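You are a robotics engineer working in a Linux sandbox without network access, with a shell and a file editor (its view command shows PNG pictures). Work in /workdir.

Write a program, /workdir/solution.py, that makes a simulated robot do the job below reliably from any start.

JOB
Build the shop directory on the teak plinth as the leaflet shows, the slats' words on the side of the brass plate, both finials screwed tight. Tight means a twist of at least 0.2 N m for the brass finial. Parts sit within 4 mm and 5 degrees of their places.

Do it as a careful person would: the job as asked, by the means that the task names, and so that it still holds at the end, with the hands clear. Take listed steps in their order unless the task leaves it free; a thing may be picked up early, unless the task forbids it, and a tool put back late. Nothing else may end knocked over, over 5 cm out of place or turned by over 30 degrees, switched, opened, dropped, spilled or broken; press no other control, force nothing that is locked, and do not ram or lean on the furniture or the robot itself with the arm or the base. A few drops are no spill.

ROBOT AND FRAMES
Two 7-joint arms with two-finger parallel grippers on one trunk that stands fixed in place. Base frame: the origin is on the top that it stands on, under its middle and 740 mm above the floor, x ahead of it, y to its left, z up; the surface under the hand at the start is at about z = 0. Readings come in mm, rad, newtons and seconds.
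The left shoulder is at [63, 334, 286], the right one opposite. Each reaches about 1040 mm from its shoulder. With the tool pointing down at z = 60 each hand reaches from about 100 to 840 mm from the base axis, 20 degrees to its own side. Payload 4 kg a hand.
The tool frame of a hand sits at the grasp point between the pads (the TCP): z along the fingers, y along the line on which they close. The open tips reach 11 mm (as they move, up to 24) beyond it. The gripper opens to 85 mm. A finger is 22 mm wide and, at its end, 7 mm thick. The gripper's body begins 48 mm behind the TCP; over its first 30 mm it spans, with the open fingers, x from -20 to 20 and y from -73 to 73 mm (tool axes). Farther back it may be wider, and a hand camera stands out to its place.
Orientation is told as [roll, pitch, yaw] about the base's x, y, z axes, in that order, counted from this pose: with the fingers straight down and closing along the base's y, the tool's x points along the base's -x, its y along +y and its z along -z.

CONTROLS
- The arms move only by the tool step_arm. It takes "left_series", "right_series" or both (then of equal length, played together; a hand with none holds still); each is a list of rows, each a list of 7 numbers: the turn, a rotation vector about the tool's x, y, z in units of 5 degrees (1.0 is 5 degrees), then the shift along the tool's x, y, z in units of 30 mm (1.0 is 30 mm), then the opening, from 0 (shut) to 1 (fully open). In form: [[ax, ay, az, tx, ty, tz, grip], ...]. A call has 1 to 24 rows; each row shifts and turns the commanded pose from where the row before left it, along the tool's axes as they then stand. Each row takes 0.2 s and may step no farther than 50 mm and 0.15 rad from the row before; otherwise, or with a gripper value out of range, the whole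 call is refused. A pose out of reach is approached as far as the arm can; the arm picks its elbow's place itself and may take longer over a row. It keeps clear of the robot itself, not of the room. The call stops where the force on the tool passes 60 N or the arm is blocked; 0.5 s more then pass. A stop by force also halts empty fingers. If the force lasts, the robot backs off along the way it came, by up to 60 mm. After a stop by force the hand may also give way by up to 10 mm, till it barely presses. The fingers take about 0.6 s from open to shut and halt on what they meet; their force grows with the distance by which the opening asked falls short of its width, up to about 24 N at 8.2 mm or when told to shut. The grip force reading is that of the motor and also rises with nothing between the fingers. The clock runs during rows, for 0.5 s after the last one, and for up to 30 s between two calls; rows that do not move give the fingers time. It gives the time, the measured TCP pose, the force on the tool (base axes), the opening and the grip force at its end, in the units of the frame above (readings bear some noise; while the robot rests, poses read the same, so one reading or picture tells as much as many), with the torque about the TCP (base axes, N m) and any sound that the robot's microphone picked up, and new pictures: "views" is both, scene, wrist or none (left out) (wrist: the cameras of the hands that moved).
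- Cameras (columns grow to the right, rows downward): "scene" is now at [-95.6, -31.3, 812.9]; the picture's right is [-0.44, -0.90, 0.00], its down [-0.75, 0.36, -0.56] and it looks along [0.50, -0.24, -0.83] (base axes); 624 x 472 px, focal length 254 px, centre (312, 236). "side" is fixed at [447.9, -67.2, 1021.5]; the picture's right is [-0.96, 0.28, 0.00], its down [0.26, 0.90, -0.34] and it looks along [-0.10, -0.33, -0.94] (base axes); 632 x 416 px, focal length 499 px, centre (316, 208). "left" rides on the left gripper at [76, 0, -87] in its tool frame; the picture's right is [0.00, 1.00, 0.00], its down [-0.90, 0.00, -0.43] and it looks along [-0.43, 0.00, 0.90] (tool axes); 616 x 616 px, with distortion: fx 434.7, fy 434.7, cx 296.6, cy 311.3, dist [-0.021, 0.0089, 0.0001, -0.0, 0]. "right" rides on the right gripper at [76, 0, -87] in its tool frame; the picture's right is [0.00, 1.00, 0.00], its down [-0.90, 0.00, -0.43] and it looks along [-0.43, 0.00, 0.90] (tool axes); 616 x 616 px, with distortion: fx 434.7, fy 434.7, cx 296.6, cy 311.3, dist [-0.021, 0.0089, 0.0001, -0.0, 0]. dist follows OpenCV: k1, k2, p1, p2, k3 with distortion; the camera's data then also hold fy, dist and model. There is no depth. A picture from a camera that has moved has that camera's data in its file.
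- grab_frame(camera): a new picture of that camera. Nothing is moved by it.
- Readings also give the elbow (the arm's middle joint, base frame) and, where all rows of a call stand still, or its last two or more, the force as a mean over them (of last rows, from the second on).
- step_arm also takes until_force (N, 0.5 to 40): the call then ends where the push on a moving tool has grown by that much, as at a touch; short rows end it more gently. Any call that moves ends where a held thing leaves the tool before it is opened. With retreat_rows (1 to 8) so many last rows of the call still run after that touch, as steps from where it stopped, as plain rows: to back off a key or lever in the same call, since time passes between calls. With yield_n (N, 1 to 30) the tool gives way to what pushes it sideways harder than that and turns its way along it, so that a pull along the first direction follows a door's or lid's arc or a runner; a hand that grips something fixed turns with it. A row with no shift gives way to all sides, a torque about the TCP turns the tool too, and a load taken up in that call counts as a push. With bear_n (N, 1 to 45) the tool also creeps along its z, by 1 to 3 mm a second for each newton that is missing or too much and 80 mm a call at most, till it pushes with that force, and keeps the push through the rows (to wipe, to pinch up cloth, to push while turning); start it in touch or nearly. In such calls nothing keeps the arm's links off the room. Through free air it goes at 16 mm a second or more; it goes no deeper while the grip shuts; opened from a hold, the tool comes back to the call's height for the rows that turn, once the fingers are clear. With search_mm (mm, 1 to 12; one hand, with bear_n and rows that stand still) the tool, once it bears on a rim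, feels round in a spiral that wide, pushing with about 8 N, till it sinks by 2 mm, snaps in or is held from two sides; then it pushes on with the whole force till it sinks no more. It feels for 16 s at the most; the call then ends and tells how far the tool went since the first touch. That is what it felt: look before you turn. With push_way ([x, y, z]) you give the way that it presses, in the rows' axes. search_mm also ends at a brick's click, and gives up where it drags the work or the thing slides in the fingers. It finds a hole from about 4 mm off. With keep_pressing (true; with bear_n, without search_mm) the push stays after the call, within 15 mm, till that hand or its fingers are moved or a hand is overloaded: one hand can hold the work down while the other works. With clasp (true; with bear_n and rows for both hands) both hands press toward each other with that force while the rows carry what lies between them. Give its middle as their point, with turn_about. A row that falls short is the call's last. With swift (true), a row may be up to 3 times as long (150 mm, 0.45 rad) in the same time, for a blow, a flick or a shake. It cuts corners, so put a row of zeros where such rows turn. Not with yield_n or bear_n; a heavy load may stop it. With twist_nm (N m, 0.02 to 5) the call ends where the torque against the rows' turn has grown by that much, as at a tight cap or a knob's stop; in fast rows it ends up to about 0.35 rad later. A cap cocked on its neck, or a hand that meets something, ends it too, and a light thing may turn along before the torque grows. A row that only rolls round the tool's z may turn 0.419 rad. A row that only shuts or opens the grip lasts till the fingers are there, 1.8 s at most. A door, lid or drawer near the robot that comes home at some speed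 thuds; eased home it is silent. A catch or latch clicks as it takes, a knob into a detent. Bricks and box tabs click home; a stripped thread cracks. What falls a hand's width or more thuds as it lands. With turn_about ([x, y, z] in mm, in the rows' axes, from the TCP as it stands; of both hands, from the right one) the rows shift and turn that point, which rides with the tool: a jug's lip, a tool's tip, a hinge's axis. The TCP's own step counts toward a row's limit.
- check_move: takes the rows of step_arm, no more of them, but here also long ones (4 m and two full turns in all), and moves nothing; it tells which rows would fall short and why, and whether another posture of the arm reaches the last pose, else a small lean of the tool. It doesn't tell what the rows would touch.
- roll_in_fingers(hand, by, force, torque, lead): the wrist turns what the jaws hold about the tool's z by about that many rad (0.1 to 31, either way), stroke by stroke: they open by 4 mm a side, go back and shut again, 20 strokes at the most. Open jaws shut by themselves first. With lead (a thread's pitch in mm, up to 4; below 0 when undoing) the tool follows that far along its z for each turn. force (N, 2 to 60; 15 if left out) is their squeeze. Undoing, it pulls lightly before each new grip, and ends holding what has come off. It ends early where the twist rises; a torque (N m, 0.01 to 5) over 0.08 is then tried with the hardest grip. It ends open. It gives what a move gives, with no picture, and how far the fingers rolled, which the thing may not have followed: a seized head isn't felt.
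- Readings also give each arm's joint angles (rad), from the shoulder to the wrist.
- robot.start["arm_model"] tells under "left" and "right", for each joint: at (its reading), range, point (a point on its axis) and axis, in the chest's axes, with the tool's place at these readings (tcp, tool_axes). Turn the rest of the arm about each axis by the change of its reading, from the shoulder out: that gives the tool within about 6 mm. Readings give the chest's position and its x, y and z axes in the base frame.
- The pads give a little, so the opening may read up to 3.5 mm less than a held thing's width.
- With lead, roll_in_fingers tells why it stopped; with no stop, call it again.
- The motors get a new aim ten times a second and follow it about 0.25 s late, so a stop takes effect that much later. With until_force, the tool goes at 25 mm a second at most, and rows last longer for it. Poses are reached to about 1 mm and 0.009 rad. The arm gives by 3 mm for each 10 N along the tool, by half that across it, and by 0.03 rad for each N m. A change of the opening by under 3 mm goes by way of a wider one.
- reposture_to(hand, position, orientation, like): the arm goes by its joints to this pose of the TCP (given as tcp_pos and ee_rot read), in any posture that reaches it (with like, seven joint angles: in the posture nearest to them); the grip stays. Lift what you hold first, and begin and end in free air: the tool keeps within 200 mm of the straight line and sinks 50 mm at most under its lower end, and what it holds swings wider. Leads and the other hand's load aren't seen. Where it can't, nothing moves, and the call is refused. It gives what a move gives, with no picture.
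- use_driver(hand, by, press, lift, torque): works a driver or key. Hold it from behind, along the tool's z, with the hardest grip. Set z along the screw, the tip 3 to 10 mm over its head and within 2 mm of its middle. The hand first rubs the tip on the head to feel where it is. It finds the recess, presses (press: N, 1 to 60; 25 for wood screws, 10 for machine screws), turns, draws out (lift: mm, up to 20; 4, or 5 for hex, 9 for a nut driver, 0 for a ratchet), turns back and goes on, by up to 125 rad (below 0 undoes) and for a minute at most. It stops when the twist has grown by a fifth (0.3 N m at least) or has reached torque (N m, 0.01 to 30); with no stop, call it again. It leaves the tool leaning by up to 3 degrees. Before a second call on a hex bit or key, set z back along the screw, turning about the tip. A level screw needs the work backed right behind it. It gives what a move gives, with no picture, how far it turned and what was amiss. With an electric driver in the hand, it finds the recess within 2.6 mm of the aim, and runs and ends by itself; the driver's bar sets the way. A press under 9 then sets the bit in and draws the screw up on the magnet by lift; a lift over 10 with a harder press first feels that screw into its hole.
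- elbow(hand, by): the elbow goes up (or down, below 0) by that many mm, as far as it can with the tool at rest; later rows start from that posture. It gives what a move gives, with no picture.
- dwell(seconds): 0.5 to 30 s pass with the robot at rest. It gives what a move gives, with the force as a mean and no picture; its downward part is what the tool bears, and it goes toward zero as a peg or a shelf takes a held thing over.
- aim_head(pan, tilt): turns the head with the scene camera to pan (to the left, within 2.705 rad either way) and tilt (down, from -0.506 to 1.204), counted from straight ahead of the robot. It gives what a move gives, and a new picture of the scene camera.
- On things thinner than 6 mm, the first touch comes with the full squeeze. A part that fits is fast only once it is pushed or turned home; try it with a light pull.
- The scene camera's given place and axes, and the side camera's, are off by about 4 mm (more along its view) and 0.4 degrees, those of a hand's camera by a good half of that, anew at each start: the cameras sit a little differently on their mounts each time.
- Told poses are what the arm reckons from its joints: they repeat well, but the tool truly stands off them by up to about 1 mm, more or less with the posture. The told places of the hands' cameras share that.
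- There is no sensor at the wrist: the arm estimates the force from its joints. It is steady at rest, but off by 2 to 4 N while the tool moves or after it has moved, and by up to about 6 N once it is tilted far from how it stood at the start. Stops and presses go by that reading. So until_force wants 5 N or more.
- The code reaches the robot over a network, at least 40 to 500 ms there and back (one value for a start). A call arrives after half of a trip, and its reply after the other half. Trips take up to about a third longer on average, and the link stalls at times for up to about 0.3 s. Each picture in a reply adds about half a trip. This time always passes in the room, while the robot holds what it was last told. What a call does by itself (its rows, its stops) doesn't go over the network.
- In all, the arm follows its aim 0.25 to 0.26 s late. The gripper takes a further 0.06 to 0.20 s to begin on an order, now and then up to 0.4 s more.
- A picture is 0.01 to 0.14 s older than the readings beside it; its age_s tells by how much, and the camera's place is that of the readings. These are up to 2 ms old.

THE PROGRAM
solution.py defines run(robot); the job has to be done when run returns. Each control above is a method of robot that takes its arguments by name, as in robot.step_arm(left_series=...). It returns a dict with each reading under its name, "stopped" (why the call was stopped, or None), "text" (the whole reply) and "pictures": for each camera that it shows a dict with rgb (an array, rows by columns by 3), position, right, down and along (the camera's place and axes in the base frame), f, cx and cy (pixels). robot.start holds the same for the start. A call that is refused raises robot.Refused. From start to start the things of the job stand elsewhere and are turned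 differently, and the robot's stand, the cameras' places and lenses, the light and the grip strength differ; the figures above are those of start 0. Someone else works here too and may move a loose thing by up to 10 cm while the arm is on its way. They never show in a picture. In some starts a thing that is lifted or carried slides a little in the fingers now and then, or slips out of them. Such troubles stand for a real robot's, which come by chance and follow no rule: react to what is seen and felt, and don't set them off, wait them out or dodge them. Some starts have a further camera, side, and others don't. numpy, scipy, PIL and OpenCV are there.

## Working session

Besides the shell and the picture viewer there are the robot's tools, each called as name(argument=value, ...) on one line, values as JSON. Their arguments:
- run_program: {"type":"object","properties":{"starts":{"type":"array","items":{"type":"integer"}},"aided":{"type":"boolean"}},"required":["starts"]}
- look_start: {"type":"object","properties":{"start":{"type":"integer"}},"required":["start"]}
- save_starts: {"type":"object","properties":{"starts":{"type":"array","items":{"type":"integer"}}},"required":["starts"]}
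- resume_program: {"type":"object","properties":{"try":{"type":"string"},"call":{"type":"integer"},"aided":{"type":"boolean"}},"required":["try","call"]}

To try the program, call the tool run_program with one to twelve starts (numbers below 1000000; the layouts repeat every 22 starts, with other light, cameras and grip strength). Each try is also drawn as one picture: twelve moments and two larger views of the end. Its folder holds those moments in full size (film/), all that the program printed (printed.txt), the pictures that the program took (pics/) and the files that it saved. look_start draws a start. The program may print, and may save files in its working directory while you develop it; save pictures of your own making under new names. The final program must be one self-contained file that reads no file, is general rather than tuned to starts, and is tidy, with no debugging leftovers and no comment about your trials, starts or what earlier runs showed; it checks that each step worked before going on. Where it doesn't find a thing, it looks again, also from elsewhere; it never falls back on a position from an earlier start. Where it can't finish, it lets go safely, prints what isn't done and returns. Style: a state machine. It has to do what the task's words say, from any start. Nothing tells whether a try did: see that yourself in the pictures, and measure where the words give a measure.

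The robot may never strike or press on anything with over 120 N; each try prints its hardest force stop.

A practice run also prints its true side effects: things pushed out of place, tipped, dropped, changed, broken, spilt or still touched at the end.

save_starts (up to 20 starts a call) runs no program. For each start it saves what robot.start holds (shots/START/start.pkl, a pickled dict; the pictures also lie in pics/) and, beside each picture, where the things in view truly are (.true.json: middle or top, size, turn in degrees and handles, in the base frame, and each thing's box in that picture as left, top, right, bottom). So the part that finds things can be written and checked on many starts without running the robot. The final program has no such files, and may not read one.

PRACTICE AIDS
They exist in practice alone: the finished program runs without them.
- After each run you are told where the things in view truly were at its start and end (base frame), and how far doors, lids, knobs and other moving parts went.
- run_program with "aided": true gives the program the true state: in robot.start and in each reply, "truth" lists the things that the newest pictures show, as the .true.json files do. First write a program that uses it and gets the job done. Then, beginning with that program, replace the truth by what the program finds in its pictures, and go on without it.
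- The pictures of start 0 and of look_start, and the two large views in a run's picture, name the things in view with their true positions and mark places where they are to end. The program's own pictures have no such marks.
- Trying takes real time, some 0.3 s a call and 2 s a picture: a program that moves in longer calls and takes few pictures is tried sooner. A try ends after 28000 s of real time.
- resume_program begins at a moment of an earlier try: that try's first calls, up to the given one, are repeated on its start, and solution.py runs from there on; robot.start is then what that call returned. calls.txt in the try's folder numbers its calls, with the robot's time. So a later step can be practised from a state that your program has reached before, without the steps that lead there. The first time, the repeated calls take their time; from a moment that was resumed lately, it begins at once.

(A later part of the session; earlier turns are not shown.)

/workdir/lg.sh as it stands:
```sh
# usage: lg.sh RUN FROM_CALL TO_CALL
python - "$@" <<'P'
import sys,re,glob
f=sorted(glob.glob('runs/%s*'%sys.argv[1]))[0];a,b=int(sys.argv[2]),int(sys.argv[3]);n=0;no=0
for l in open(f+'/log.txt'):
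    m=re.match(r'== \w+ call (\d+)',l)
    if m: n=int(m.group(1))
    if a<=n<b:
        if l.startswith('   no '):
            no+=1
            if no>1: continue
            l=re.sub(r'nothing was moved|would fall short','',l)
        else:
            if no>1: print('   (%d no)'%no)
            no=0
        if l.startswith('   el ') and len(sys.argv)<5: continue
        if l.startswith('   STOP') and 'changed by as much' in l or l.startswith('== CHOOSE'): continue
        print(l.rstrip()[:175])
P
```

run_program(starts=[9,0,1,4,14,7,11,19])

```text
start 9: the program ran to its end; ended at 683 s after 406 calls; force stops 0; side effects: none; picture: runs/036_start9/film.png
truly, at the start (base frame, mm): teak plinth middle [315.0, -363.0, 20.0], turned -16.0 degrees; top rail middle [509.0, -632.0, 7.0], turned -32.0 degrees; grooved post middle [604.0, -456.0, 112.0], turned -73.0 degrees; grooved post middle [628.0, -532.0, 112.0], turned -73.0 degrees; name slat middle [163.0, -67.0, 21.0], turned -39.0 degrees; name slat middle [110.0, -132.0, 21.0], turned -39.0 degrees; name slat middle [243.0, 30.0, 21.0], turned -39.0 degrees; name slat middle [190.0, -35.0, 21.0], turned -39.0 degrees; name slat middle [137.0, -100.0, 21.0], turned -39.0 degrees; name slat middle [217.0, -2.0, 21.0], turned -39.0 degrees; brass finial middle [363.0, -567.0, 12.0], turned -39.0 degrees; brass finial middle [600.0, -616.0, 12.0], turned -38.0 degrees; directory leaflet middle [498.0, -162.0, 133.0], turned -40.0 degrees; post holder middle [616.0, -494.0, 16.0], turned -73.0 degrees
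truly, at the end (base frame, mm): teak plinth middle [315.0, -363.0, 20.0], turned -16.0 degrees; top rail middle [509.0, -632.0, 7.0], turned -32.0 degrees; grooved post middle [604.0, -456.0, 112.0], turned -73.0 degrees; grooved post middle [628.0, -532.0, 112.0], turned -73.0 degrees; name slat middle [163.0, -67.0, 21.0], turned -39.0 degrees; name slat middle [110.0, -132.0, 21.0], turned -39.0 degrees; name slat middle [243.0, 30.0, 21.0], turned -39.0 degrees; name slat middle [486.0, -486.0, 13.0], turned 90.0 degrees; name slat middle [137.0, -100.0, 21.0], turned -39.0 degrees; name slat middle [275.0, -546.0, 13.0], turned 90.0 degrees; brass finial middle [363.0, -567.0, 12.0], turned -39.0 degrees; brass finial middle [600.0, -616.0, 12.0], turned -38.0 degrees; post holder middle [616.0, -494.0, 16.0], turned -73.0 degrees; directory leaflet middle [498.0, -162.0, 133.0], turned -40.0 degrees
41 CASE white slat black slat
207 Trouble the fingers did not get hold of the white slat
218 Trouble the right arm did not get where it should (it fell short)
366 RESULT white slat FIT [ 484.3 -485.6   13. ] y89.5 t0.0 +z
406 RESULT black slat FIT [ 274.4 -544.9   13. ] y90.0 t0.0 +z

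start 0: the program ran to its end; ended at 568 s after 342 calls; force stops 0; side effects: none; picture: runs/036_start0/film.png
truly, at the start (base frame, mm): teak plinth middle [333.0, -377.0, 20.0], turned -39.0 degrees; top rail middle [400.0, -630.0, 7.0], turned -25.0 degrees; grooved post middle [605.0, -411.0, 112.0], turned -43.0 degrees; grooved post middle [664.0, -465.0, 112.0], turned -43.0 degrees; name slat middle [112.0, -148.0, 21.0], turned -43.0 degrees; name slat middle [55.0, -210.0, 21.0], turned -43.0 degrees; name slat middle [198.0, -56.0, 21.0], turned -43.0 degrees; name slat middle [141.0, -117.0, 21.0], turned -43.0 degrees; name slat middle [83.0, -179.0, 21.0], turned -43.0 degrees; name slat middle [169.0, -87.0, 21.0], turned -43.0 degrees; brass finial middle [483.0, -588.0, 12.0], turned -13.0 degrees; brass finial middle [639.0, -593.0, 12.0], turned -47.0 degrees; directory leaflet middle [648.0, -187.0, 133.0], turned -43.0 degrees; post holder middle [634.0, -438.0, 16.0], turned -43.0 degrees
truly, at the end (base frame, mm): teak plinth middle [333.0, -377.0, 20.0], turned -39.0 degrees; top rail middle [400.0, -630.0, 7.0], turned -25.0 degrees; grooved post middle [605.0, -411.0, 112.0], turned -43.0 degrees; grooved post middle [664.0, -465.0, 112.0], turned -43.0 degrees; name slat middle [335.0, -185.0, 13.0], turned -67.0 degrees; name slat middle [55.0, -210.0, 21.0], turned -43.0 degrees; name slat middle [197.0, -56.0, 21.0], turned -43.0 degrees; name slat middle [140.0, -118.0, 21.0], turned -43.0 degrees; name slat middle [83.0, -179.0, 21.0], turned -43.0 degrees; name slat middle [169.0, -87.0, 21.0], turned -43.0 degrees; brass finial middle [483.0, -588.0, 12.0], turned -13.0 degrees; brass finial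 middle [639.0, -593.0, 12.0], turned -47.0 degrees; slat holder middle [126.0, -133.0, 9.0], turned -43.0 degrees; directory leaflet middle [648.0, -187.0, 133.0], turned -43.0 degrees; post holder middle [634.0, -438.0, 16.0], turned -43.0 degrees
38 CASE blue slat white slat
101 Trouble the fingers did not get hold of the blue slat
342 RESULT blue slat FIT [ 334.3 -184.9   13. ] y-67.2 t0.0 +z

start 1: the program ran to its end; ended at 215 s after 116 calls; force stops 0; side effects: none; picture: runs/036_start1/film.png
truly, at the start (base frame, mm): teak plinth middle [134.0, -537.0, 20.0], turned -80.0 degrees; top rail middle [3.0, -676.0, 7.0], turned -86.0 degrees; grooved post middle [232.0, -792.0, 112.0], turned -63.0 degrees; grooved post middle [268.0, -864.0, 112.0], turned -63.0 degrees; name slat middle [36.0, -180.0, 21.0], turned -104.0 degrees; name slat middle [-46.0, -160.0, 21.0], turned -104.0 degrees; name slat middle [158.0, -210.0, 21.0], turned -104.0 degrees; name slat middle [77.0, -190.0, 21.0], turned -104.0 degrees; name slat middle [-5.0, -170.0, 21.0], turned -104.0 degrees; name slat middle [117.0, -200.0, 21.0], turned -104.0 degrees; brass finial middle [115.0, -727.0, 12.0], turned -124.0 degrees; brass finial middle [93.0, -818.0, 12.0], turned -101.0 degrees; directory leaflet middle [378.0, -506.0, 133.0], turned -84.0 degrees; reflective tape roll middle [510.0, -20.0, 13.0], turned -90.0 degrees
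truly, at the end (base frame, mm): teak plinth middle [134.0, -537.0, 20.0], turned -80.0 degrees; top rail middle [3.0, -676.0, 7.0], turned -86.0 degrees; grooved post middle [232.0, -792.0, 112.0], turned -63.0 degrees; grooved post middle [268.0, -864.0, 112.0], turned -63.0 degrees; name slat middle [306.0, -185.0, 13.0], turned -23.0 degrees; name slat middle [-48.0, -161.0, 21.0], turned -103.0 degrees; name slat middle [156.0, -209.0, 21.0], turned -103.0 degrees; name slat middle [74.0, -190.0, 21.0], turned -103.0 degrees; name slat middle [-8.0, -170.0, 21.0], turned -103.0 degrees; name slat middle [115.0, -199.0, 21.0], turned -103.0 degrees; brass finial middle [115.0, -727.0, 12.0], turned -124.0 degrees; brass finial middle [93.0, -818.0, 12.0], turned -101.0 degrees; directory leaflet middle [378.0, -506.0, 133.0], turned -84.0 degrees; post holder middle [250.0, -828.0, 16.0], turned -63.0 degrees
42 CASE blue slat white slat
116 RESULT blue slat FIT [ 305.4 -184.9   13. ] y-22.7 t0.0 +z

start 4: the program ran to its end; ended at 148 s after 83 calls; force stops 0; side effects: none; picture: runs/036_start4/film.png
truly, at the start (base frame, mm): teak plinth middle [370.0, -356.0, 20.0], turned -28.0 degrees; top rail middle [325.0, -618.0, 7.0], turned -42.0 degrees; grooved post middle [602.0, -539.0, 112.0], turned -27.0 degrees; grooved post middle [673.0, -576.0, 112.0], turned -27.0 degrees; name slat middle [154.0, -131.0, 21.0], turned -81.0 degrees; name slat middle [71.0, -145.0, 21.0], turned -81.0 degrees; name slat middle [278.0, -110.0, 21.0], turned -81.0 degrees; name slat middle [196.0, -124.0, 21.0], turned -81.0 degrees; name slat middle [113.0, -138.0, 21.0], turned -81.0 degrees; name slat middle [237.0, -117.0, 21.0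], turned -81.0 degrees; brass finial middle [505.0, -500.0, 12.0], turned -54.0 degrees; brass finial middle [470.0, -543.0, 12.0], turned -17.0 degrees; directory leaflet middle [628.0, -174.0, 133.0], turned -47.0 degrees; post holder middle [637.0, -557.0, 16.0], turned -27.0 degrees
truly, at the end (base frame, mm): teak plinth middle [370.0, -356.0, 20.0], turned -28.0 degrees; top rail middle [325.0, -618.0, 7.0], turned -42.0 degrees; grooved post middle [602.0, -539.0, 112.0], turned -27.0 degrees; grooved post middle [673.0, -576.0, 112.0], turned -27.0 degrees; name slat middle [154.0, -131.0, 21.0], turned -81.0 degrees; name slat middle [71.0, -145.0, 21.0], turned -81.0 degrees; name slat middle [278.0, -110.0, 21.0], turned -81.0 degrees; name slat middle [209.0, -122.0, 21.0], turned -81.0 degrees; name slat middle [112.0, -138.0, 21.0], turned -81.0 degrees; name slat middle [236.0, -117.0, 21.0], turned -81.0 degrees; brass finial middle [505.0, -500.0, 12.0], turned -54.0 degrees; brass finial middle [470.0, -543.0, 12.0], turned -17.0 degrees; slat holder middle [174.0, -128.0, 9.0], turned -81.0 degrees; directory leaflet middle [628.0, -174.0, 133.0], turned -47.0 degrees; reflective tape roll middle [233.0, 276.0, 13.0], turned -45.0 degrees
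37 CASE white slat black slat
83 RESULT white slat FIT [ 208.9 -122.3   21. ] y-80.8 t0.0 +z

start 14: the program ran to its end; ended at 645 s after 339 calls; force stops 2, the hardest at 60 N; side effects: none; picture: runs/036_start14/film.png
truly, at the start (base frame, mm): teak plinth middle [36.0, -528.0, 20.0], turned -79.0 degrees; top rail middle [-160.0, -716.0, 7.0], turned -93.0 degrees; grooved post middle [167.0, -806.0, 112.0], turned -96.0 degrees; grooved post middle [158.0, -885.0, 112.0], turned -96.0 degrees; name slat middle [-9.0, -175.0, 21.0], turned -94.0 degrees; name slat middle [-93.0, -169.0, 21.0], turned -94.0 degrees; name slat middle [116.0, -183.0, 21.0], turned -94.0 degrees; name slat middle [32.0, -178.0, 21.0], turned -94.0 degrees; name slat middle [-51.0, -172.0, 21.0], turned -94.0 degrees; name slat middle [74.0, -180.0, 21.0], turned -94.0 degrees; brass finial middle [15.0, -769.0, 12.0], turned -127.0 degrees; brass finial middle [37.0, -833.0, 12.0], turned -111.0 degrees; directory leaflet middle [326.0, -498.0, 133.0], turned -106.0 degrees; reflective tape roll middle [410.0, -20.0, 13.0], turned -90.0 degrees
truly, at the end (base frame, mm): teak plinth middle [36.0, -528.0, 20.0], turned -79.0 degrees; top rail middle [-160.0, -716.0, 7.0], turned -93.0 degrees; grooved post middle [167.0, -806.0, 112.0], turned -96.0 degrees; grooved post middle [158.0, -885.0, 112.0], turned -96.0 degrees; name slat middle [222.0, -100.0, 3.0], turned -132.0 degrees; name slat middle [-95.0, -170.0, 21.0], turned -93.0 degrees; name slat middle [114.0, -184.0, 21.0], turned -93.0 degrees; name slat middle [30.0, -178.0, 21.0], turned -93.0 degrees; name slat middle [-53.0, -173.0, 21.0], turned -93.0 degrees; name slat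 middle [72.0, -180.0, 21.0], turned -93.0 degrees; brass finial middle [15.0, -769.0, 12.0], turned -127.0 degrees; brass finial middle [37.0, -833.0, 12.0], turned -111.0 degrees; reflective tape roll middle [410.0, -20.0, 13.0], turned -90.0 degrees; slat holder middle [9.0, -176.0, 9.0], turned -93.0 degrees; touch-up tin middle [45.0, 170.0, 8.0], turned -90.0 degrees; directory leaflet middle [326.0, -498.0, 133.0], turned -106.0 degrees
39 CASE blue slat red slat
162 Trouble the fingers did not get hold of the blue slat
223 Trouble the right arm did not get where it should (stopped in row 7 (left hand): the arm was blocked (hand on the other arm); the commanded pose is now the measured one)
229 Trouble the right arm did not get where it should (stopped in row 24 (right hand): the force on the tool passed its limit at 60 N (the readings are from after the stop); the commanded pose is now the measured one)
236 Trouble the left arm did not get where it should (it fell short)
339 Trouble the blue slat slipped out of the fingers
339 RESULT blue slat LEAVE [ 225.  -137.6   15. ] y-147.3 t0.5 -y

start 7: the program ran to its end; ended at 535 s after 283 calls; force stops 0; side effects: none; picture: runs/036_start7/film.png
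truly, at the start (base frame, mm): teak plinth middle [387.0, -417.0, 20.0], turned -40.0 degrees; top rail middle [467.0, -657.0, 7.0], turned -42.0 degrees; grooved post middle [631.0, -566.0, 112.0], turned -47.0 degrees; grooved post middle [685.0, -624.0, 112.0], turned -47.0 degrees; name slat middle [82.0, -122.0, 21.0], turned -43.0 degrees; name slat middle [24.0, -184.0, 21.0], turned -43.0 degrees; name slat middle [168.0, -30.0, 21.0], turned -43.0 degrees; name slat middle [111.0, -92.0, 21.0], turned -43.0 degrees; name slat middle [53.0, -153.0, 21.0], turned -43.0 degrees; name slat middle [139.0, -61.0, 21.0], turned -43.0 degrees; brass finial middle [349.0, -561.0, 12.0], turned -42.0 degrees; brass finial middle [587.0, -508.0, 12.0], turned -41.0 degrees; directory leaflet middle [597.0, -234.0, 133.0], turned -49.0 degrees; post holder middle [658.0, -595.0, 16.0], turned -47.0 degrees
truly, at the end (base frame, mm): teak plinth middle [387.0, -417.0, 20.0], turned -40.0 degrees; top rail middle [467.0, -657.0, 7.0], turned -42.0 degrees; grooved post middle [631.0, -566.0, 112.0], turned -47.0 degrees; grooved post middle [685.0, -624.0, 112.0], turned -47.0 degrees; name slat middle [335.0, -35.0, 13.0], turned 45.0 degrees; name slat middle [24.0, -184.0, 21.0], turned -43.0 degrees; name slat middle [168.0, -31.0, 21.0], turned -43.0 degrees; name slat middle [276.0, -184.0, 13.0], turned -68.0 degrees; name slat middle [53.0, -154.0, 21.0], turned -43.0 degrees; name slat middle [139.0, -62.0, 21.0], turned -43.0 degrees; brass finial middle [349.0, -561.0, 12.0], turned -42.0 degrees; brass finial middle [587.0, -508.0, 12.0], turned -41.0 degrees
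41 CASE blue slat white slat
120 Trouble the blue slat slipped out of the fingers
263 RESULT blue slat FIT [335.6 -35.   13. ] y45.1 t0.0 +z
283 RESULT white slat FIT [ 275.5 -185.9   13. ] y-67.5 t0.0 +z

start 11: the program ran to its end; ended at 190 s after 100 calls; force stops 0; side effects: none; picture: runs/036_start11/film.png
truly, at the start (base frame, mm): teak plinth middle [371.0, -333.0, 20.0], turned -56.0 degrees; top rail middle [306.0, -565.0, 7.0], turned -35.0 degrees; grooved post middle [616.0, -479.0, 112.0], turned -39.0 degrees; grooved post middle [678.0, -529.0, 112.0], turned -39.0 degrees; name slat middle [189.0, -176.0, 21.0], turned -52.0 degrees; name slat middle [123.0, -228.0, 21.0], turned -52.0 degrees; name slat middle [289.0, -99.0, 21.0], turned -52.0 degrees; name slat middle [223.0, -150.0, 21.0], turned -52.0 degrees; name slat middle [156.0, -202.0, 21.0], turned -52.0 degrees; name slat middle [256.0, -125.0, 21.0], turned -52.0 degrees; brass finial middle [515.0, -541.0, 12.0], turned -47.0 degrees; brass finial middle [543.0, -588.0, 12.0], turned -74.0 degrees; directory leaflet middle [554.0, -148.0, 133.0], turned -47.0 degrees; post holder middle [647.0, -504.0, 16.0], turned -39.0 degrees
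truly, at the end (base frame, mm): teak plinth middle [371.0, -333.0, 20.0], turned -56.0 degrees; top rail middle [306.0, -565.0, 7.0], turned -35.0 degrees; grooved post middle [616.0, -479.0, 112.0], turned -39.0 degrees; grooved post middle [678.0, -529.0, 112.0], turned -39.0 degrees; name slat middle [305.0, 85.0, 13.0], turned -112.0 degrees; name slat middle [123.0, -228.0, 21.0], turned -52.0 degrees; name slat middle [289.0, -99.0, 21.0], turned -52.0 degrees; name slat middle [222.0, -150.0, 21.0], turned -52.0 degrees; name slat middle [155.0, -200.0, 21.0], turned -52.0 degrees; name slat middle [256.0, -125.0, 21.0], turned -52.0 degrees; brass finial middle [515.0, -541.0, 12.0], turned -47.0 degrees; brass finial middle [543.0, -588.0, 12.0], turned -74.0 degrees; reflective tape roll middle [233.0, 276.0, 13.0], turned -45.0 degrees; slat holder middle [206.0, -163.0, 9.0], turned -52.0 degrees; directory leaflet middle [554.0, -148.0, 133.0], turned -47.0 degrees
36 CASE blue slat red slat
100 RESULT blue slat FIT [303.7  85.1  13. ] y-112.9 t0.0 +z

start 19: the program ran to its end; ended at 444 s after 228 calls; force stops 0; side effects: none; picture: runs/036_start19/film.png
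truly, at the start (base frame, mm): teak plinth middle [165.0, -546.0, 20.0], turned -78.0 degrees; top rail middle [-10.0, -757.0, 7.0], turned -86.0 degrees; grooved post middle [223.0, -850.0, 112.0], turned -118.0 degrees; grooved post middle [185.0, -921.0, 112.0], turned -118.0 degrees; name slat middle [26.0, -151.0, 21.0], turned -102.0 degrees; name slat middle [-56.0, -134.0, 21.0], turned -102.0 degrees; name slat middle [149.0, -177.0, 21.0], turned -102.0 degrees; name slat middle [67.0, -160.0, 21.0], turned -102.0 degrees; name slat middle [-15.0, -143.0, 21.0], turned -102.0 degrees; name slat middle [108.0, -168.0, 21.0], turned -102.0 degrees; brass finial middle [131.0, -739.0, 12.0], turned -81.0 degrees; brass finial middle [69.0, -876.0, 12.0], turned -85.0 degrees; directory leaflet middle [432.0, -449.0, 133.0], turned -96.0 degrees; reflective tape roll middle [510.0, -20.0, 13.0], turned -90.0 degrees
truly, at the end (base frame, mm): teak plinth middle [165.0, -546.0, 20.0], turned -78.0 degrees; top rail middle [-10.0, -757.0, 7.0], turned -86.0 degrees; grooved post middle [223.0, -850.0, 112.0], turned -118.0 degrees; grooved post middle [185.0, -921.0, 112.0], turned -118.0 degrees; name slat middle [43.0, -155.0, 21.0], turned -102.0 degrees; name slat middle [-57.0, -134.0, 21.0], turned -102.0 degrees; name slat middle [149.0, -177.0, 21.0], turned -102.0 degrees; name slat middle [67.0, -160.0, 21.0], turned -102.0 degrees; name slat middle [-15.0, -142.0, 21.0], turned -102.0 degrees; name slat middle [108.0, -168.0, 21.0], turned -102.0 degrees; brass finial middle [131.0, -739.0, 12.0], turned -81.0 degrees; brass finial middle [69.0, -876.0, 12.0], turned -85.0 degrees; slat holder middle [46.0, -155.0, 9.0], turned -102.0 degrees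; fixings packet middle [35.0, 170.0, 8.0], turned -82.0 degrees; touch-up tin middle [145.0, 170.0, 8.0], turned -90.0 degrees; directory leaflet middle [432.0, -449.0, 133.0], turned -96.0 degrees
40 CASE blue slat white slat
75 Trouble no hand can get at the blue slat
104 Trouble no hand can get at the blue slat
152 Trouble no hand can get at the blue slat
178 Trouble no hand can get at the blue slat
228 Trouble no hand can get at the blue slat
228 RESULT blue slat LEAVE [  42.2 -155.3   21. ] y-101.7 t0.0 +z
```

```bash
cd /workdir; cp old/clean_032.py solution.py; sh lg.sh 036_start14 60 240 x | grep -v "  stock" | cut -c1-185 | awk '/== REGRASP/{c++} c>=2' | grep -v "^   view" | tail -64
```

```text
   el 195 repo left tcp [ 156. -189.  167.] roll-126 elbow [ 68. 128. 655.] swivel 2 [ 89.  29.  -3. 103.  37.  38.  98.]
   hop 195 left True [ 155.6 -188.9  167.7] lean26
   el 197 repo left tcp [ 197. -206.  171.] roll0 elbow [127. 104. 635.] swivel 2 [75. 34. -1. 86.  1. 51.  0.]
   hop 197 left True [ 197.3 -206.2  170.7] lean8
  fit blue slat [ 208.9 -223.6    3. ] y35.0 t0.0 -y m0.94 from [ 200.9 -221.1   46.6] y-141.0 t45.1 +z
   el 199 repo left tcp [ 225. -232.  161.] roll46 elbow [166.  38. 570.] swivel 2 [ 71.  47.  -0.  61.  -4.  76. -44.]
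   el 200 step left tcp [ 225. -232.  140.] roll45 elbow [168.  33. 564.] swivel 2 [ 71.  49.  -1.  63.  -4.  73. -44.]
   hop 200 left True [ 225.2 -231.6  140.4] lean6
   el 202 step left tcp [ 225. -231.  161.] roll45 elbow [166.  39. 570.] swivel 2 [ 71.  47.  -1.  61.  -4.  75. -44.]
   el 203 repo left tcp [ 193. -216.  140.] roll-127 elbow [116.  65. 608.] swivel 1 [ 79.  40.   1.  81.   5.  56. 125.]
   hop 203 left True [ 192.7 -215.5  140.4] lean6
  fit blue slat [ 209.1 -224.     3. ] y35.0 t0.0 -y m0.93 from [ 208.9 -223.6    3. ] y35.0 t0.0 -y
   read blue slat True [ 209.1 -224.     3. ] y-145.0 t0.0 -y
== PLAN call 204 t=416 cpu=15 blue slat
   el 205 repo left tcp [159. 219. 470.] roll0 elbow [-37. 445. 679.] swivel -1 [ 48. -21.   0.  92.   0. 108.   2.]
   hop 205 left True [159.4 219.3 470. ] lean0
   el 206 step right tcp [ 364. -640.  380.] roll0 elbow [ 139. -419.  689.] swivel -1 [-46.  17.  -0.  74.   0.  90.   1.]
== REGRASP call 206 t=425 cpu=15 blue slat
  pick left blue slat grasp [-42.  -21.3  -0. ] lean0
   el 210 repo left tcp [ 243. -200.   84.] roll106 elbow [161.  42. 575.] swivel -0 [  72.   47.    2.   79.   -2.   55. -105.]
   hop 210 left True [ 243.5 -199.9   84.3] lean0
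   el 212 step left tcp [ 243. -200.   84.] roll106 elbow [161.  42. 575.] swivel -0 [  72.   47.    2.   79.   -2.   55. -105.]
   el 213 step left tcp [ 244. -200.   54.] roll106 elbow [165.  30. 561.] swivel -0 [  72.   49.    2.   80.   -2.   51. -105.]
   el 214 step left tcp [ 244. -200.   25.] roll106 elbow [169.  18. 547.] swivel -0 [  72.   52.    2.   81.   -2.   48. -104.]
   push 214 [ 243.5 -200.2   24.8] short 0.6 F [ 1.   1.3 -0.8]
   el 215 step left tcp [ 244. -200.   25.] roll106 elbow [168.  19. 548.] swivel -0 [  72.   52.    2.   81.   -2.   47. -104.]
   el 216 step left tcp [ 243. -200.   65.] roll107 elbow [165.  36. 568.] swivel 0 [  71.   48.    1.   80.   -1.   52. -105.]
  picked 216 26.0
   el 217 step left tcp [ 243. -200.  110.] roll106 elbow [159.  53. 587.] swivel 0 [  71.   44.    1.   78.   -1.   58. -105.]
   el 218 repo left tcp [ 200. -119.  305.] roll1 elbow [167. 234. 681.] swivel 1 [ 44.  20.  -1. 100. -49.  69.  22.]
   hop 218 left True [ 200.3 -119.1  305. ] lean45
   el 221 step right tcp [ 186. -161.  365.] roll-13 elbow [-158. -448.  626.] swivel 53 [ 27. -36. -36. 121.   9.  68.  32.]
   el 223 step right tcp [ 122. -127.  355.] roll-17 elbow [-141. -557.  577.] swivel 72 [ 47. -46. -36. 130.   8.  56.  42.]
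   STOP 223 stopped in row 7 (left hand): the arm was blocked (hand on the other arm); the commanded p
## 223 Trouble the right arm did not get where it should (stopped in row 7 (left hand): the arm was blocked (hand on the other arm); the commanded pose is now the measured one
== RECOVER call 223 t=460 cpu=16 blue slat
   el 224 step right tcp [ 122. -127.  354.] roll-17 elbow [-142. -556.  578.] swivel 72 [ 47. -45. -36. 130.   8.  56.  42.]
   TEXT 225 right hand out of reach, approached as far as the arm can: row 1
   el 225 elbo right tcp [ 122. -127.  355.] roll-17 elbow [ 140. -471.  674.] swivel 12 [118. -22. -17. 131.  39.  82. -16.]
   el 226 repo right tcp [ 122. -128.  355.] roll-17 elbow [ 178. -428.  678.] swivel 2 [138. -21.  -5. 131.  41.  88. -24.]
   el 229 step right tcp [ 414. -404.  362.] roll-3 elbow [  72. -328.  707.] swivel 2 [81. -0. 85. 98. 13. 76. -2.]
   STOP 229 stopped in row 24 (right hand): the force on the tool passed its limit at 60 N (the readin
## 229 Trouble the right arm did not get where it should (stopped in row 24 (right hand): the force on the tool passed its limit at 60 N (the readings are from after the stop)
== RECOVER call 229 t=473 cpu=16 blue slat
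   el 230 step right tcp [ 430. -404.  356.] roll0 elbow [  54. -414.  698.] swivel -17 [ 79. -12.  70. 103.  25.  70. -15.]
   STOP 230 stopped in row 1 (right hand): the force on the tool passed its limit at 60 N (the reading
   TEXT 231 right hand out of reach, approached as far as the arm can: row 1
   el 231 elbo right tcp [ 429. -404.  356.] roll0 elbow [  52. -374.  704.] swivel -8 [ 67.  -7.  65. 103.  19.  69.  -8.]
   el 232 repo right tcp [ 430. -404.  356.] roll-0 elbow [  49. -347.  706.] swivel -2 [ 37.  -3.  39. 102.  14.  67.  -3.]
   el 234 step right tcp [ 363. -640.  380.] roll-0 elbow [ 219. -361.  674.] swivel 26 [ -8.  22.  59.  75. -19.  93.  19.]
   TEXT 235 right hand out of reach, approached as far as the arm can: row 1
   el 235 elbo right tcp [ 364. -640.  380.] roll-0 elbow [ 151. -408.  689.] swivel 3 [-38.  16.  11.  74.  -3.  90.   3.]
   el 236 step left tcp [140. -81. 313.] roll-4 elbow [152. 247. 688.] swivel 2 [ 45.  17.  -3. 103. -46.  75.  25.]
## 236 Trouble the left arm did not get where it should (it fell short)
== RECOVER call 236 t=485 cpu=16 blue slat
   el 237 step right tcp [ 364. -639.  380.] roll-0 elbow [ 151. -408.  689.] swivel 3 [-38.  16.  11.  74.  -3.  90.   3.]
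   el 238 step left tcp [141. -81. 323.] roll-4 elbow [149. 250. 689.] swivel 2 [ 45.  17.  -3. 102. -46.  76.  23.]
   el 239 step left tcp [141. -81. 230.] roll-4 elbow [191. 214. 669.] swivel 3 [ 43.  25.  -5. 111. -49.  64.  36.]
   el 240 step left tcp [142. -82. 134.] roll-4 elbow [246. 165. 625.] swivel 4 [ 43.  36.  -6. 116. -56.  53.  50.]
   el 241 step left tcp [142. -82.  37.] roll-4 elbow [307. 121. 555.] swivel 8 [ 41.  50.  -8. 116. -64.  44.  65.]
   el 242 step left tcp [143. -82.  30.] roll-4 elbow [311. 119. 549.] swivel 8 [ 41.  51.  -9. 116. -64.  43.  66.]
   push 242 [142.8 -81.9  30.3] short 10.3 F [ 0.1  3.  -0.2]
   el 243 step left tcp [142. -82.  31.] roll-4 elbow [311. 119. 550.] swivel 8 [ 41.  51.  -9. 116. -64.  43.  66.]
   el 244 step left tcp [178. -59.  72.] roll-10 elbow [300. 152. 582.] swivel 5 [ 38.  45.  -5. 115. -56.  51.  60.]
```

```bash
cd /workdir; sh lg.sh 036_start9 150 240 x | grep -v "  stock" | cut -c1-175 | awk '/== REGRASP/{c++} c>=1' | tail -42; sh lg.sh 036_start19 40 110 | cut -c1-175 | tail -32
```

```text
   el 216 step right tcp [ 173. -287.  146.] roll-121 elbow [ 261. -377.  652.] swivel 21 [-11.  29.  46. 145. -32.  67. -76.]
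   push 216 [ 172.9 -287.4  146.4] short 126.4 F [ 2.   0.1 -0.9]
   TEXT 217 heard: thud
   el 217 step right tcp [ 173. -287.  146.] roll-121 elbow [ 261. -377.  652.] swivel 21 [-11.  29.  46. 145. -32.  67. -76.]
   el 218 step right tcp [ 183. -329.  188.] roll-116 elbow [ 225. -372.  671.] swivel 19 [-12.  23.  50. 136. -24.  78. -83.]
## 218 Trouble the right arm did not get where it should (it fell short)
== RECOVER call 218 t=367 cpu=12 white slat
   el 219 step left tcp [160. 219. 470.] roll-0 elbow [-35. 444. 679.] swivel -1 [ 48. -21.   0.  92.   0. 109.   2.]
   el 220 step right tcp [ 183. -329.  188.] roll-116 elbow [ 225. -372.  671.] swivel 19 [-12.  23.  50. 136. -24.  78. -83.]
   el 221 step right tcp [ 191. -356.  217.] roll-114 elbow [ 209. -370.  677.] swivel 18 [-12.  21.  51. 129. -21.  85. -86.]
== TAKE_STOCK call 221 t=372 cpu=12 white slat
  SURVEY
   TEXT 222 right hand out of reach, approached as far as the arm can: row 1
   el 222 elbo right tcp [ 191. -356.  217.] roll-114 elbow [ 188. -383.  683.] swivel 13 [-20.  19.  41. 129. -20.  83. -90.]
   el 225 step right tcp [ 329. -646.  363.] roll-12 elbow [ 158. -385.  691.] swivel 9 [-26.  15.  28.  80.  -2.  87.  -5.]
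   el 227 step right tcp [ 364. -640.  381.] roll-0 elbow [ 167. -395.  688.] swivel 9 [-29.  17.  25.  74.  -7.  91.   7.]
   el 228 repo right tcp [ 364. -640.  381.] roll-0 elbow [ 141. -419.  689.] swivel -1 [-45.  17.   1.  73.   0.  90.   0.]
   el 229 step left tcp [160. 219. 470.] roll-0 elbow [-35. 444. 679.] swivel -1 [ 48. -21.   0.  92.   0. 109.   2.]
   el 230 repo left tcp [207.  26. 450.] roll1 elbow [ -3. 466. 679.] swivel -1 [ 63. -21.  -0. 106.  -1.  61.   2.]
   hop 230 left True [207.3  25.7 450. ] lean34
   view 23 call 231 left [207.2  25.8 450.3] lean34 roll1
   el 232 repo left tcp [160. 219. 470.] roll0 elbow [-35. 445. 679.] swivel -1 [ 48. -21.   0.  92.   0. 109.   2.]
   hop 232 left True [160.  218.9 470. ] lean0
   el 233 step right tcp [ 364. -640.  380.] roll-0 elbow [ 141. -419.  689.] swivel -1 [-45.  17.   1.  73.   0.  90.   1.]
   el 235 step right tcp [230. -41. 449.] roll0 elbow [-122. -358.  664.] swivel 31 [  7. -25. -25. 106. -28.  68.  31.]
   TEXT 236 right hand out of reach, approached as far as the arm can: row 1
   el 236 elbo right tcp [230. -42. 450.] roll0 elbow [-101. -388.  670.] swivel 24 [ 18. -24. -20. 106. -22.  65.  25.]
   el 237 repo right tcp [230. -41. 450.] roll-0 elbow [ -34. -451.  678.] swivel 5 [ 50. -21.  -4. 106.  -5.  61.   6.]
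   el 240 step right tcp [ 375. -208.  449.] roll-0 elbow [ -65. -418.  678.] swivel -6 [ 33. -21.   7. 106.   5.  61.  -5.]
   el 243 step right tcp [ 387. -430.  450.] roll0 elbow [ -94. -379.  675.] swivel -17 [ 16. -23.  18. 106.  16.  63. -16.]
   TEXT 244 right hand out of reach, approached as far as the arm can: row 1
   el 244 elbo right tcp [ 387. -430.  450.] roll0 elbow [ -88. -319.  680.] swivel -5 [ -6. -21.   7. 106.   5.  61.  -4.]
   el 247 step right tcp [ 255. -614.  450.] roll0 elbow [ -86. -270.  676.] swivel -17 [-24. -22.  17. 106.  15.  62. -16.]
   TEXT 248 right hand out of reach, approached as far as the arm can: row 1
   el 248 elbo right tcp [ 256. -614.  450.] roll-0 elbow [ -20. -211.  681.] swivel 1 [-58. -20.  -1. 105.  -2.  60.   3.]
   el 251 step right tcp [  30. -674.  450.] roll-0 elbow [  20. -187.  679.] swivel -11 [-76. -21.  10. 106.   9.  60. -10.]
   view 24 call 252 right [  30.4 -674.1  450.4] lean35 roll-0
   view 25 call 252 right [  30.4 -674.1  450.4] lean35 roll-0
   view 26 call 252 right [  30.4 -674.1  450.4] lean35 roll-0
   view 27 call 252 right [  30.4 -674.1  450.4] lean35 roll-0
   view 28 call 252 right [  30.4 -674.1  450.4] lean35 roll-0
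   el 254 step right tcp [ 364. -640.  379.] roll0 elbow [ 134. -427.  689.] swivel -3 [-50.  17.  -6.  73.   2.  90.  -1.]
   hop 103 left True [  72.4 -142.1  152.6] lean8
   view 22 call 104 left [  72.2 -141.8  152.6] lean8 roll-22
  fit white slat [  66.  -159.8   21. ] y78.3 t0.0 +z m0.99 from [  66.  -159.9   21. ] y78.3 t0.0 +z
  cleared False
## 104 Trouble no hand can get at the blue slat
== RECOVER call 104 t=215 cpu=11 blue slat
== TAKE_STOCK call 106 t=218 cpu=11 blue slat
  SURVEY
   hop 107 left True [207.4  25.7 450. ] lean34
   view 23 call 108 left [207.5  26.1 449.9] lean34 roll-0
   hop 109 left True [160.1 218.9 470. ] lean0
   TEXT 113 right hand out of reach, approached as far as the arm can: row 1
   TEXT 123 right hand out of reach, approached as far as the arm can: row 1
   view 24 call 128 right [  31.9 -673.3  449.8] lean34 roll0
   view 25 call 128 right [  31.9 -673.3  449.8] lean34 roll0
   view 26 call 128 right [  31.9 -673.3  449.8] lean34 roll0
   view 27 call 128 right [  31.9 -673.3  449.8] lean34 roll0
   view 28 call 128 right [  31.9 -673.3  449.8] lean34 roll0
  stock plinth [ 165.6 -545.7   19.5] y-78.3 t0.0 +z
  stock slat rack [  44.9 -157.2    8.5] y-11.3 t0.0 +z
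  stock post holder [ 204.1 -884.7   16. ] y-118.0 t0.0 +z
  stock first post [ 185.3 -920.2  100. ] y60.6 t0.0 +z
  stock second post [ 222.9 -849.2  100. ] y61.1 t0.0 +z
  stock blue slat [  42.6 -155.3   21. ] y-101.7 t0.0 +z
  stock yellow slat [ -55.6 -114.1   21. ] y-101.9 t0.0 +z
  stock green slat [ 148.2 -176.9   21. ] y-102.7 t0.0 +z
  stock white slat [  65.5 -161.6   21. ] y-102.1 t0.0 +z
  stock red slat [ -16.1 -141.6   21. ] y-101.8 t0.0 +z
  stock black slat [ 107.6 -168.3   21. ] y-100.7 t0.0 +z
  stock top rail [  -9.9 -758.4    7. ] y94.2 t0.0 +z
  stock first finial [ 131.9 -739.6   12. ] y36.2 t0.0 +z
  stock second finial [  69.9 -876.2   12. ] y16.0 t0.0 +z
```

```bash
cd /workdir; sh lg.sh 036_start14 60 192 | grep -v "  stock\|^   view\|^   hop" | cut -c1-165 | head -60;echo; sh lg.sh 036_start9 40 218 | grep -v "  stock\|^   view\|^   hop" | cut -c1-165 | head -70; sh lg.sh 036_start9 150 217 x | grep "^   el" | tail -14 | cut -c1-150
```

```text
== LOCATE call 66 t=134 cpu=7 blue slat
   TEXT 68 left hand out of reach, approached as far as the arm can: row 1
   REFUSED 69 reposture_to it found no way there; nothing moved
  fit blue slat [ -29.6 -172.9   14.1] y-93.7 t3.8 +y m0.91 from [ -22.8 -172.7   15. ] y-93.9 t17.1 +z
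   TEXT 90 right hand out of reach, approached as far as the arm can: row 1
  fit blue slat [ -27.5 -173.2   14.1] y-93.9 t0.0 +y m0.88 from [ -29.6 -172.9   14.1] y-93.7 t3.8 +y
   read blue slat True [ -27.5 -173.2   14.1] y-93.9 t0.0 -y
== PLAN call 92 t=189 cpu=8 blue slat
== REGRASP call 93 t=191 cpu=8 blue slat
   TEXT 100 right hand out of reach, approached as far as the arm can: row 1
  NUDGE?
   push 107 [ -22.4 -137.3   36.4] short -0.4 F [ 0.6  1.6 -2.5]
  nudged True [ -30.2 -213.6   14.1] y-93.9 t0.0 -y
== LOCATE call 108 t=226 cpu=9 blue slat
   TEXT 118 right hand out of reach, approached as far as the arm can: row 1
   TEXT 120 right hand out of reach, approached as far as the arm can: row 1
  fit blue slat [ -30.  -217.5   15.9] y-93.7 t6.8 -y m0.92 from [ -30.2 -213.6   14.1] y-93.9 t0.0 -y
   read blue slat True [ -30.  -217.5   15.9] y-93.7 t6.8 -y
== PLAN call 129 t=268 cpu=10 blue slat
== REGRASP call 131 t=277 cpu=10 blue slat
   no 132 left hand : row 4, 5, 6 (row 4: the arm would meet the other arm; short by 190.0 mm and 0.175 rad; no clear posture reaches the last pose from here; it do
   (6 no)
  pick left blue slat grasp [ 51.  -13.1   0. ] lean21
   push 146 [ -34.3 -268.2   28.2] short 0.2 F [ 1.5  1.  -0.8]
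  picked 148 26.4
## 162 Trouble the fingers did not get hold of the blue slat
== RECOVER call 162 t=318 cpu=11 blue slat
   push 171 [ 154.9 -245.8   42.6] short 22.6 F [ 1.3  1.7 -1.9]
== FIND_PLINTH call 173 t=349 cpu=11 blue slat
   TEXT 174 left hand out of reach, approached as far as the arm can: row 1
  fit plinth [  36.4 -528.    19.5] y-79.4 t0.0 +z m0.81 from [  36.2 -527.8   19.5] y-79.3 t0.0 +z
   plate -1 1.00
   plate 1 0.00
== LOCATE call 189 t=378 cpu=12 blue slat
  fit blue slat [ 208.9 -223.6    3. ] y35.0 t0.0 -y m0.94 from [ 200.9 -221.1   46.6] y-141.0 t45.1 +z
  fit blue slat [ 209.1 -224.     3. ] y35.0 t0.0 -y m0.93 from [ 208.9 -223.6    3. ] y35.0 t0.0 -y
   read blue slat True [ 209.1 -224.     3. ] y-145.0 t0.0 -y

== LOCATE call 82 t=134 cpu=7 white slat
  fit white slat [201.4 -20.5  14.5] y-39.4 t11.0 +y m0.93 from [197.9 -25.5  15. ] y-39.3 t17.1 +z
  fit white slat [201.2 -20.2  15.4] y-39.5 t11.7 +y m0.97 from [201.4 -20.5  14.5] y-39.4 t11.0 +y
   read white slat False [201.2 -20.2  15.4] y140.5 t11.7 +y
== PLAN call 108 t=175 cpu=8 white slat
== REGRASP call 109 t=177 cpu=8 white slat
  NUDGE?
  nudged False [201.2 -20.2  15.4] y140.5 t11.7 +y
  CLEAR?
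  fit black slat [216.   -2.7  21. ] y140.6 t0.0 +z m0.81 from [216.1  -3.   21. ] y140.6 t0.0 +z
  pick right black slat grasp [ 0.   0.  24.9] lean0
   push 137 [216.8  -3.6  45.9] short 0.0 F [ 0.3 -0.2 -1.4]
  picked 139 5.9
  put right [ 275. -485.   13.] y-45.0 t0.0 +z lean0
   push 147 [ 276.  -484.7   37.7] short 0.8 F [-0.4 -0.7  0.9]
  cleared True
== LOCATE call 149 t=244 cpu=10 white slat
   TEXT 157 right hand out of reach, approached as far as the arm can: row 1
  fit white slat [201.1 -20.5  14.8] y140.6 t11.1 +y m0.95 from [201.2 -20.2  15.4] y140.5 t11.7 +y
   read white slat False [201.1 -20.5  14.8] y140.6 t11.1 +y
== PLAN call 166 t=269 cpu=11 white slat
== REGRASP call 167 t=271 cpu=11 white slat
   TEXT 173 right hand out of reach, approached as far as the arm can: row 1
   no 176 right hand : row 8, 9, 10, 11 (row 8: the arm would meet the robot's body; short by 49.0 mm and 0.157 rad; another posture of the arm reaches the last pos
  pick right white slat grasp [72.  13.5  0. ] lean11
   TEXT 185 right hand out of reach, approached as far as the arm can: row 1
   push 190 [147.2  27.3  28. ] short -0.1 F [-0.4  0.9 -1. ]
  picked 192 26.5
   no 193 right hand : row 10 (row 10: the arm would meet the robot's body; short by 13.0 mm and 0.122 rad; another posture of the arm reaches the last pose)
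   (2 no)
## 207 Trouble the fingers did not get hold of the white slat
== RECOVER call 207 t=340 cpu=12 white slat
   TEXT 214 right hand out of reach, approached as far as the arm can: row 16 (row 16: the arm would meet the robot's body; short by 3.0 mm and 0.0 rad)
   TEXT 215 right hand out of reach, approached as far as the arm can: row 5 (row 5: the arm would meet the robot's body; short by 4.0 mm and 0.0 rad)
   TEXT 216 right hand out of reach, approached as far as the arm can: row 1 (row 1: the arm would meet the robot's body; short by 4.0 mm and 0.0 rad)
   push 216 [ 172.9 -287.4  146.4] short 126.4 F [ 2.   0.1 -0.9]
   TEXT 217 heard: thud
## 218 Trouble the right arm did not get where it should (it fell short)
   el 205 step left tcp [ 280. -233.  306.] roll81 elbow [121. 227. 689.] swivel 2 [ 62.  17.  -3. 105. -25.  16. -58.]
   el 206 step left tcp [ 280. -232.  307.] roll80 elbow [123. 228. 689.] swivel 2 [ 61.  17.  -5. 105. -26.  14. -57.]
   el 207 step left tcp [ 280. -233.  306.] roll81 elbow [120. 226. 689.] swivel 1 [ 62.  17.  -3. 105. -24.  15. -59.]
   el 208 step left tcp [ 280. -233.  306.] roll81 elbow [120. 226. 689.] swivel 1 [ 62.  17.  -3. 105. -24.  15. -59.]
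   el 209 step left tcp [ 280. -232.  386.] roll80 elbow [ 98. 252. 698.] swivel -1 [ 67.  12.   3.  95. -17.  30. -68.]
   el 210 repo left tcp [244. -22. 425.] roll33 elbow [ 46. 363. 705.] swivel 0 [ 59.  -5.   3.  94.  -9.  69. -33.]
   el 211 repo left tcp [160. 219. 470.] roll-0 elbow [-35. 445. 679.] swivel -1 [ 48. -21.   0.  92.   0. 109.   2.]
   el 212 step right tcp [ 172. -287.  310.] roll-120 elbow [  26. -337.  705.] swivel -5 [  -0.   -5.   43.  128.  -20.   95. -118.]
   el 213 step right tcp [ 172. -288.  219.] roll-120 elbow [ 121. -367.  701.] swivel 4 [ -27.    9.   22.  138.  -22.   77. -102.]
   el 214 step right tcp [ 173. -287.  159.] roll-121 elbow [ 212. -394.  673.] swivel 12 [-21.  23.  32. 144. -28.  66. -86.]
   el 215 step right tcp [ 173. -287.  146.] roll-121 elbow [ 261. -377.  652.] swivel 21 [-11.  29.  46. 145. -32.  67. -76.]
   el 216 step right tcp [ 173. -287.  146.] roll-121 elbow [ 261. -377.  652.] swivel 21 [-11.  29.  46. 145. -32.  67. -76.]
   el 217 step right tcp [ 173. -287.  146.] roll-121 elbow [ 261. -377.  652.] swivel 21 [-11.  29.  46. 145. -32.  67. -76.]
   el 218 step right tcp [ 183. -329.  188.] roll-116 elbow [ 225. -372.  671.] swivel 19 [-12.  23.  50. 136. -24.  78. -83.]
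```

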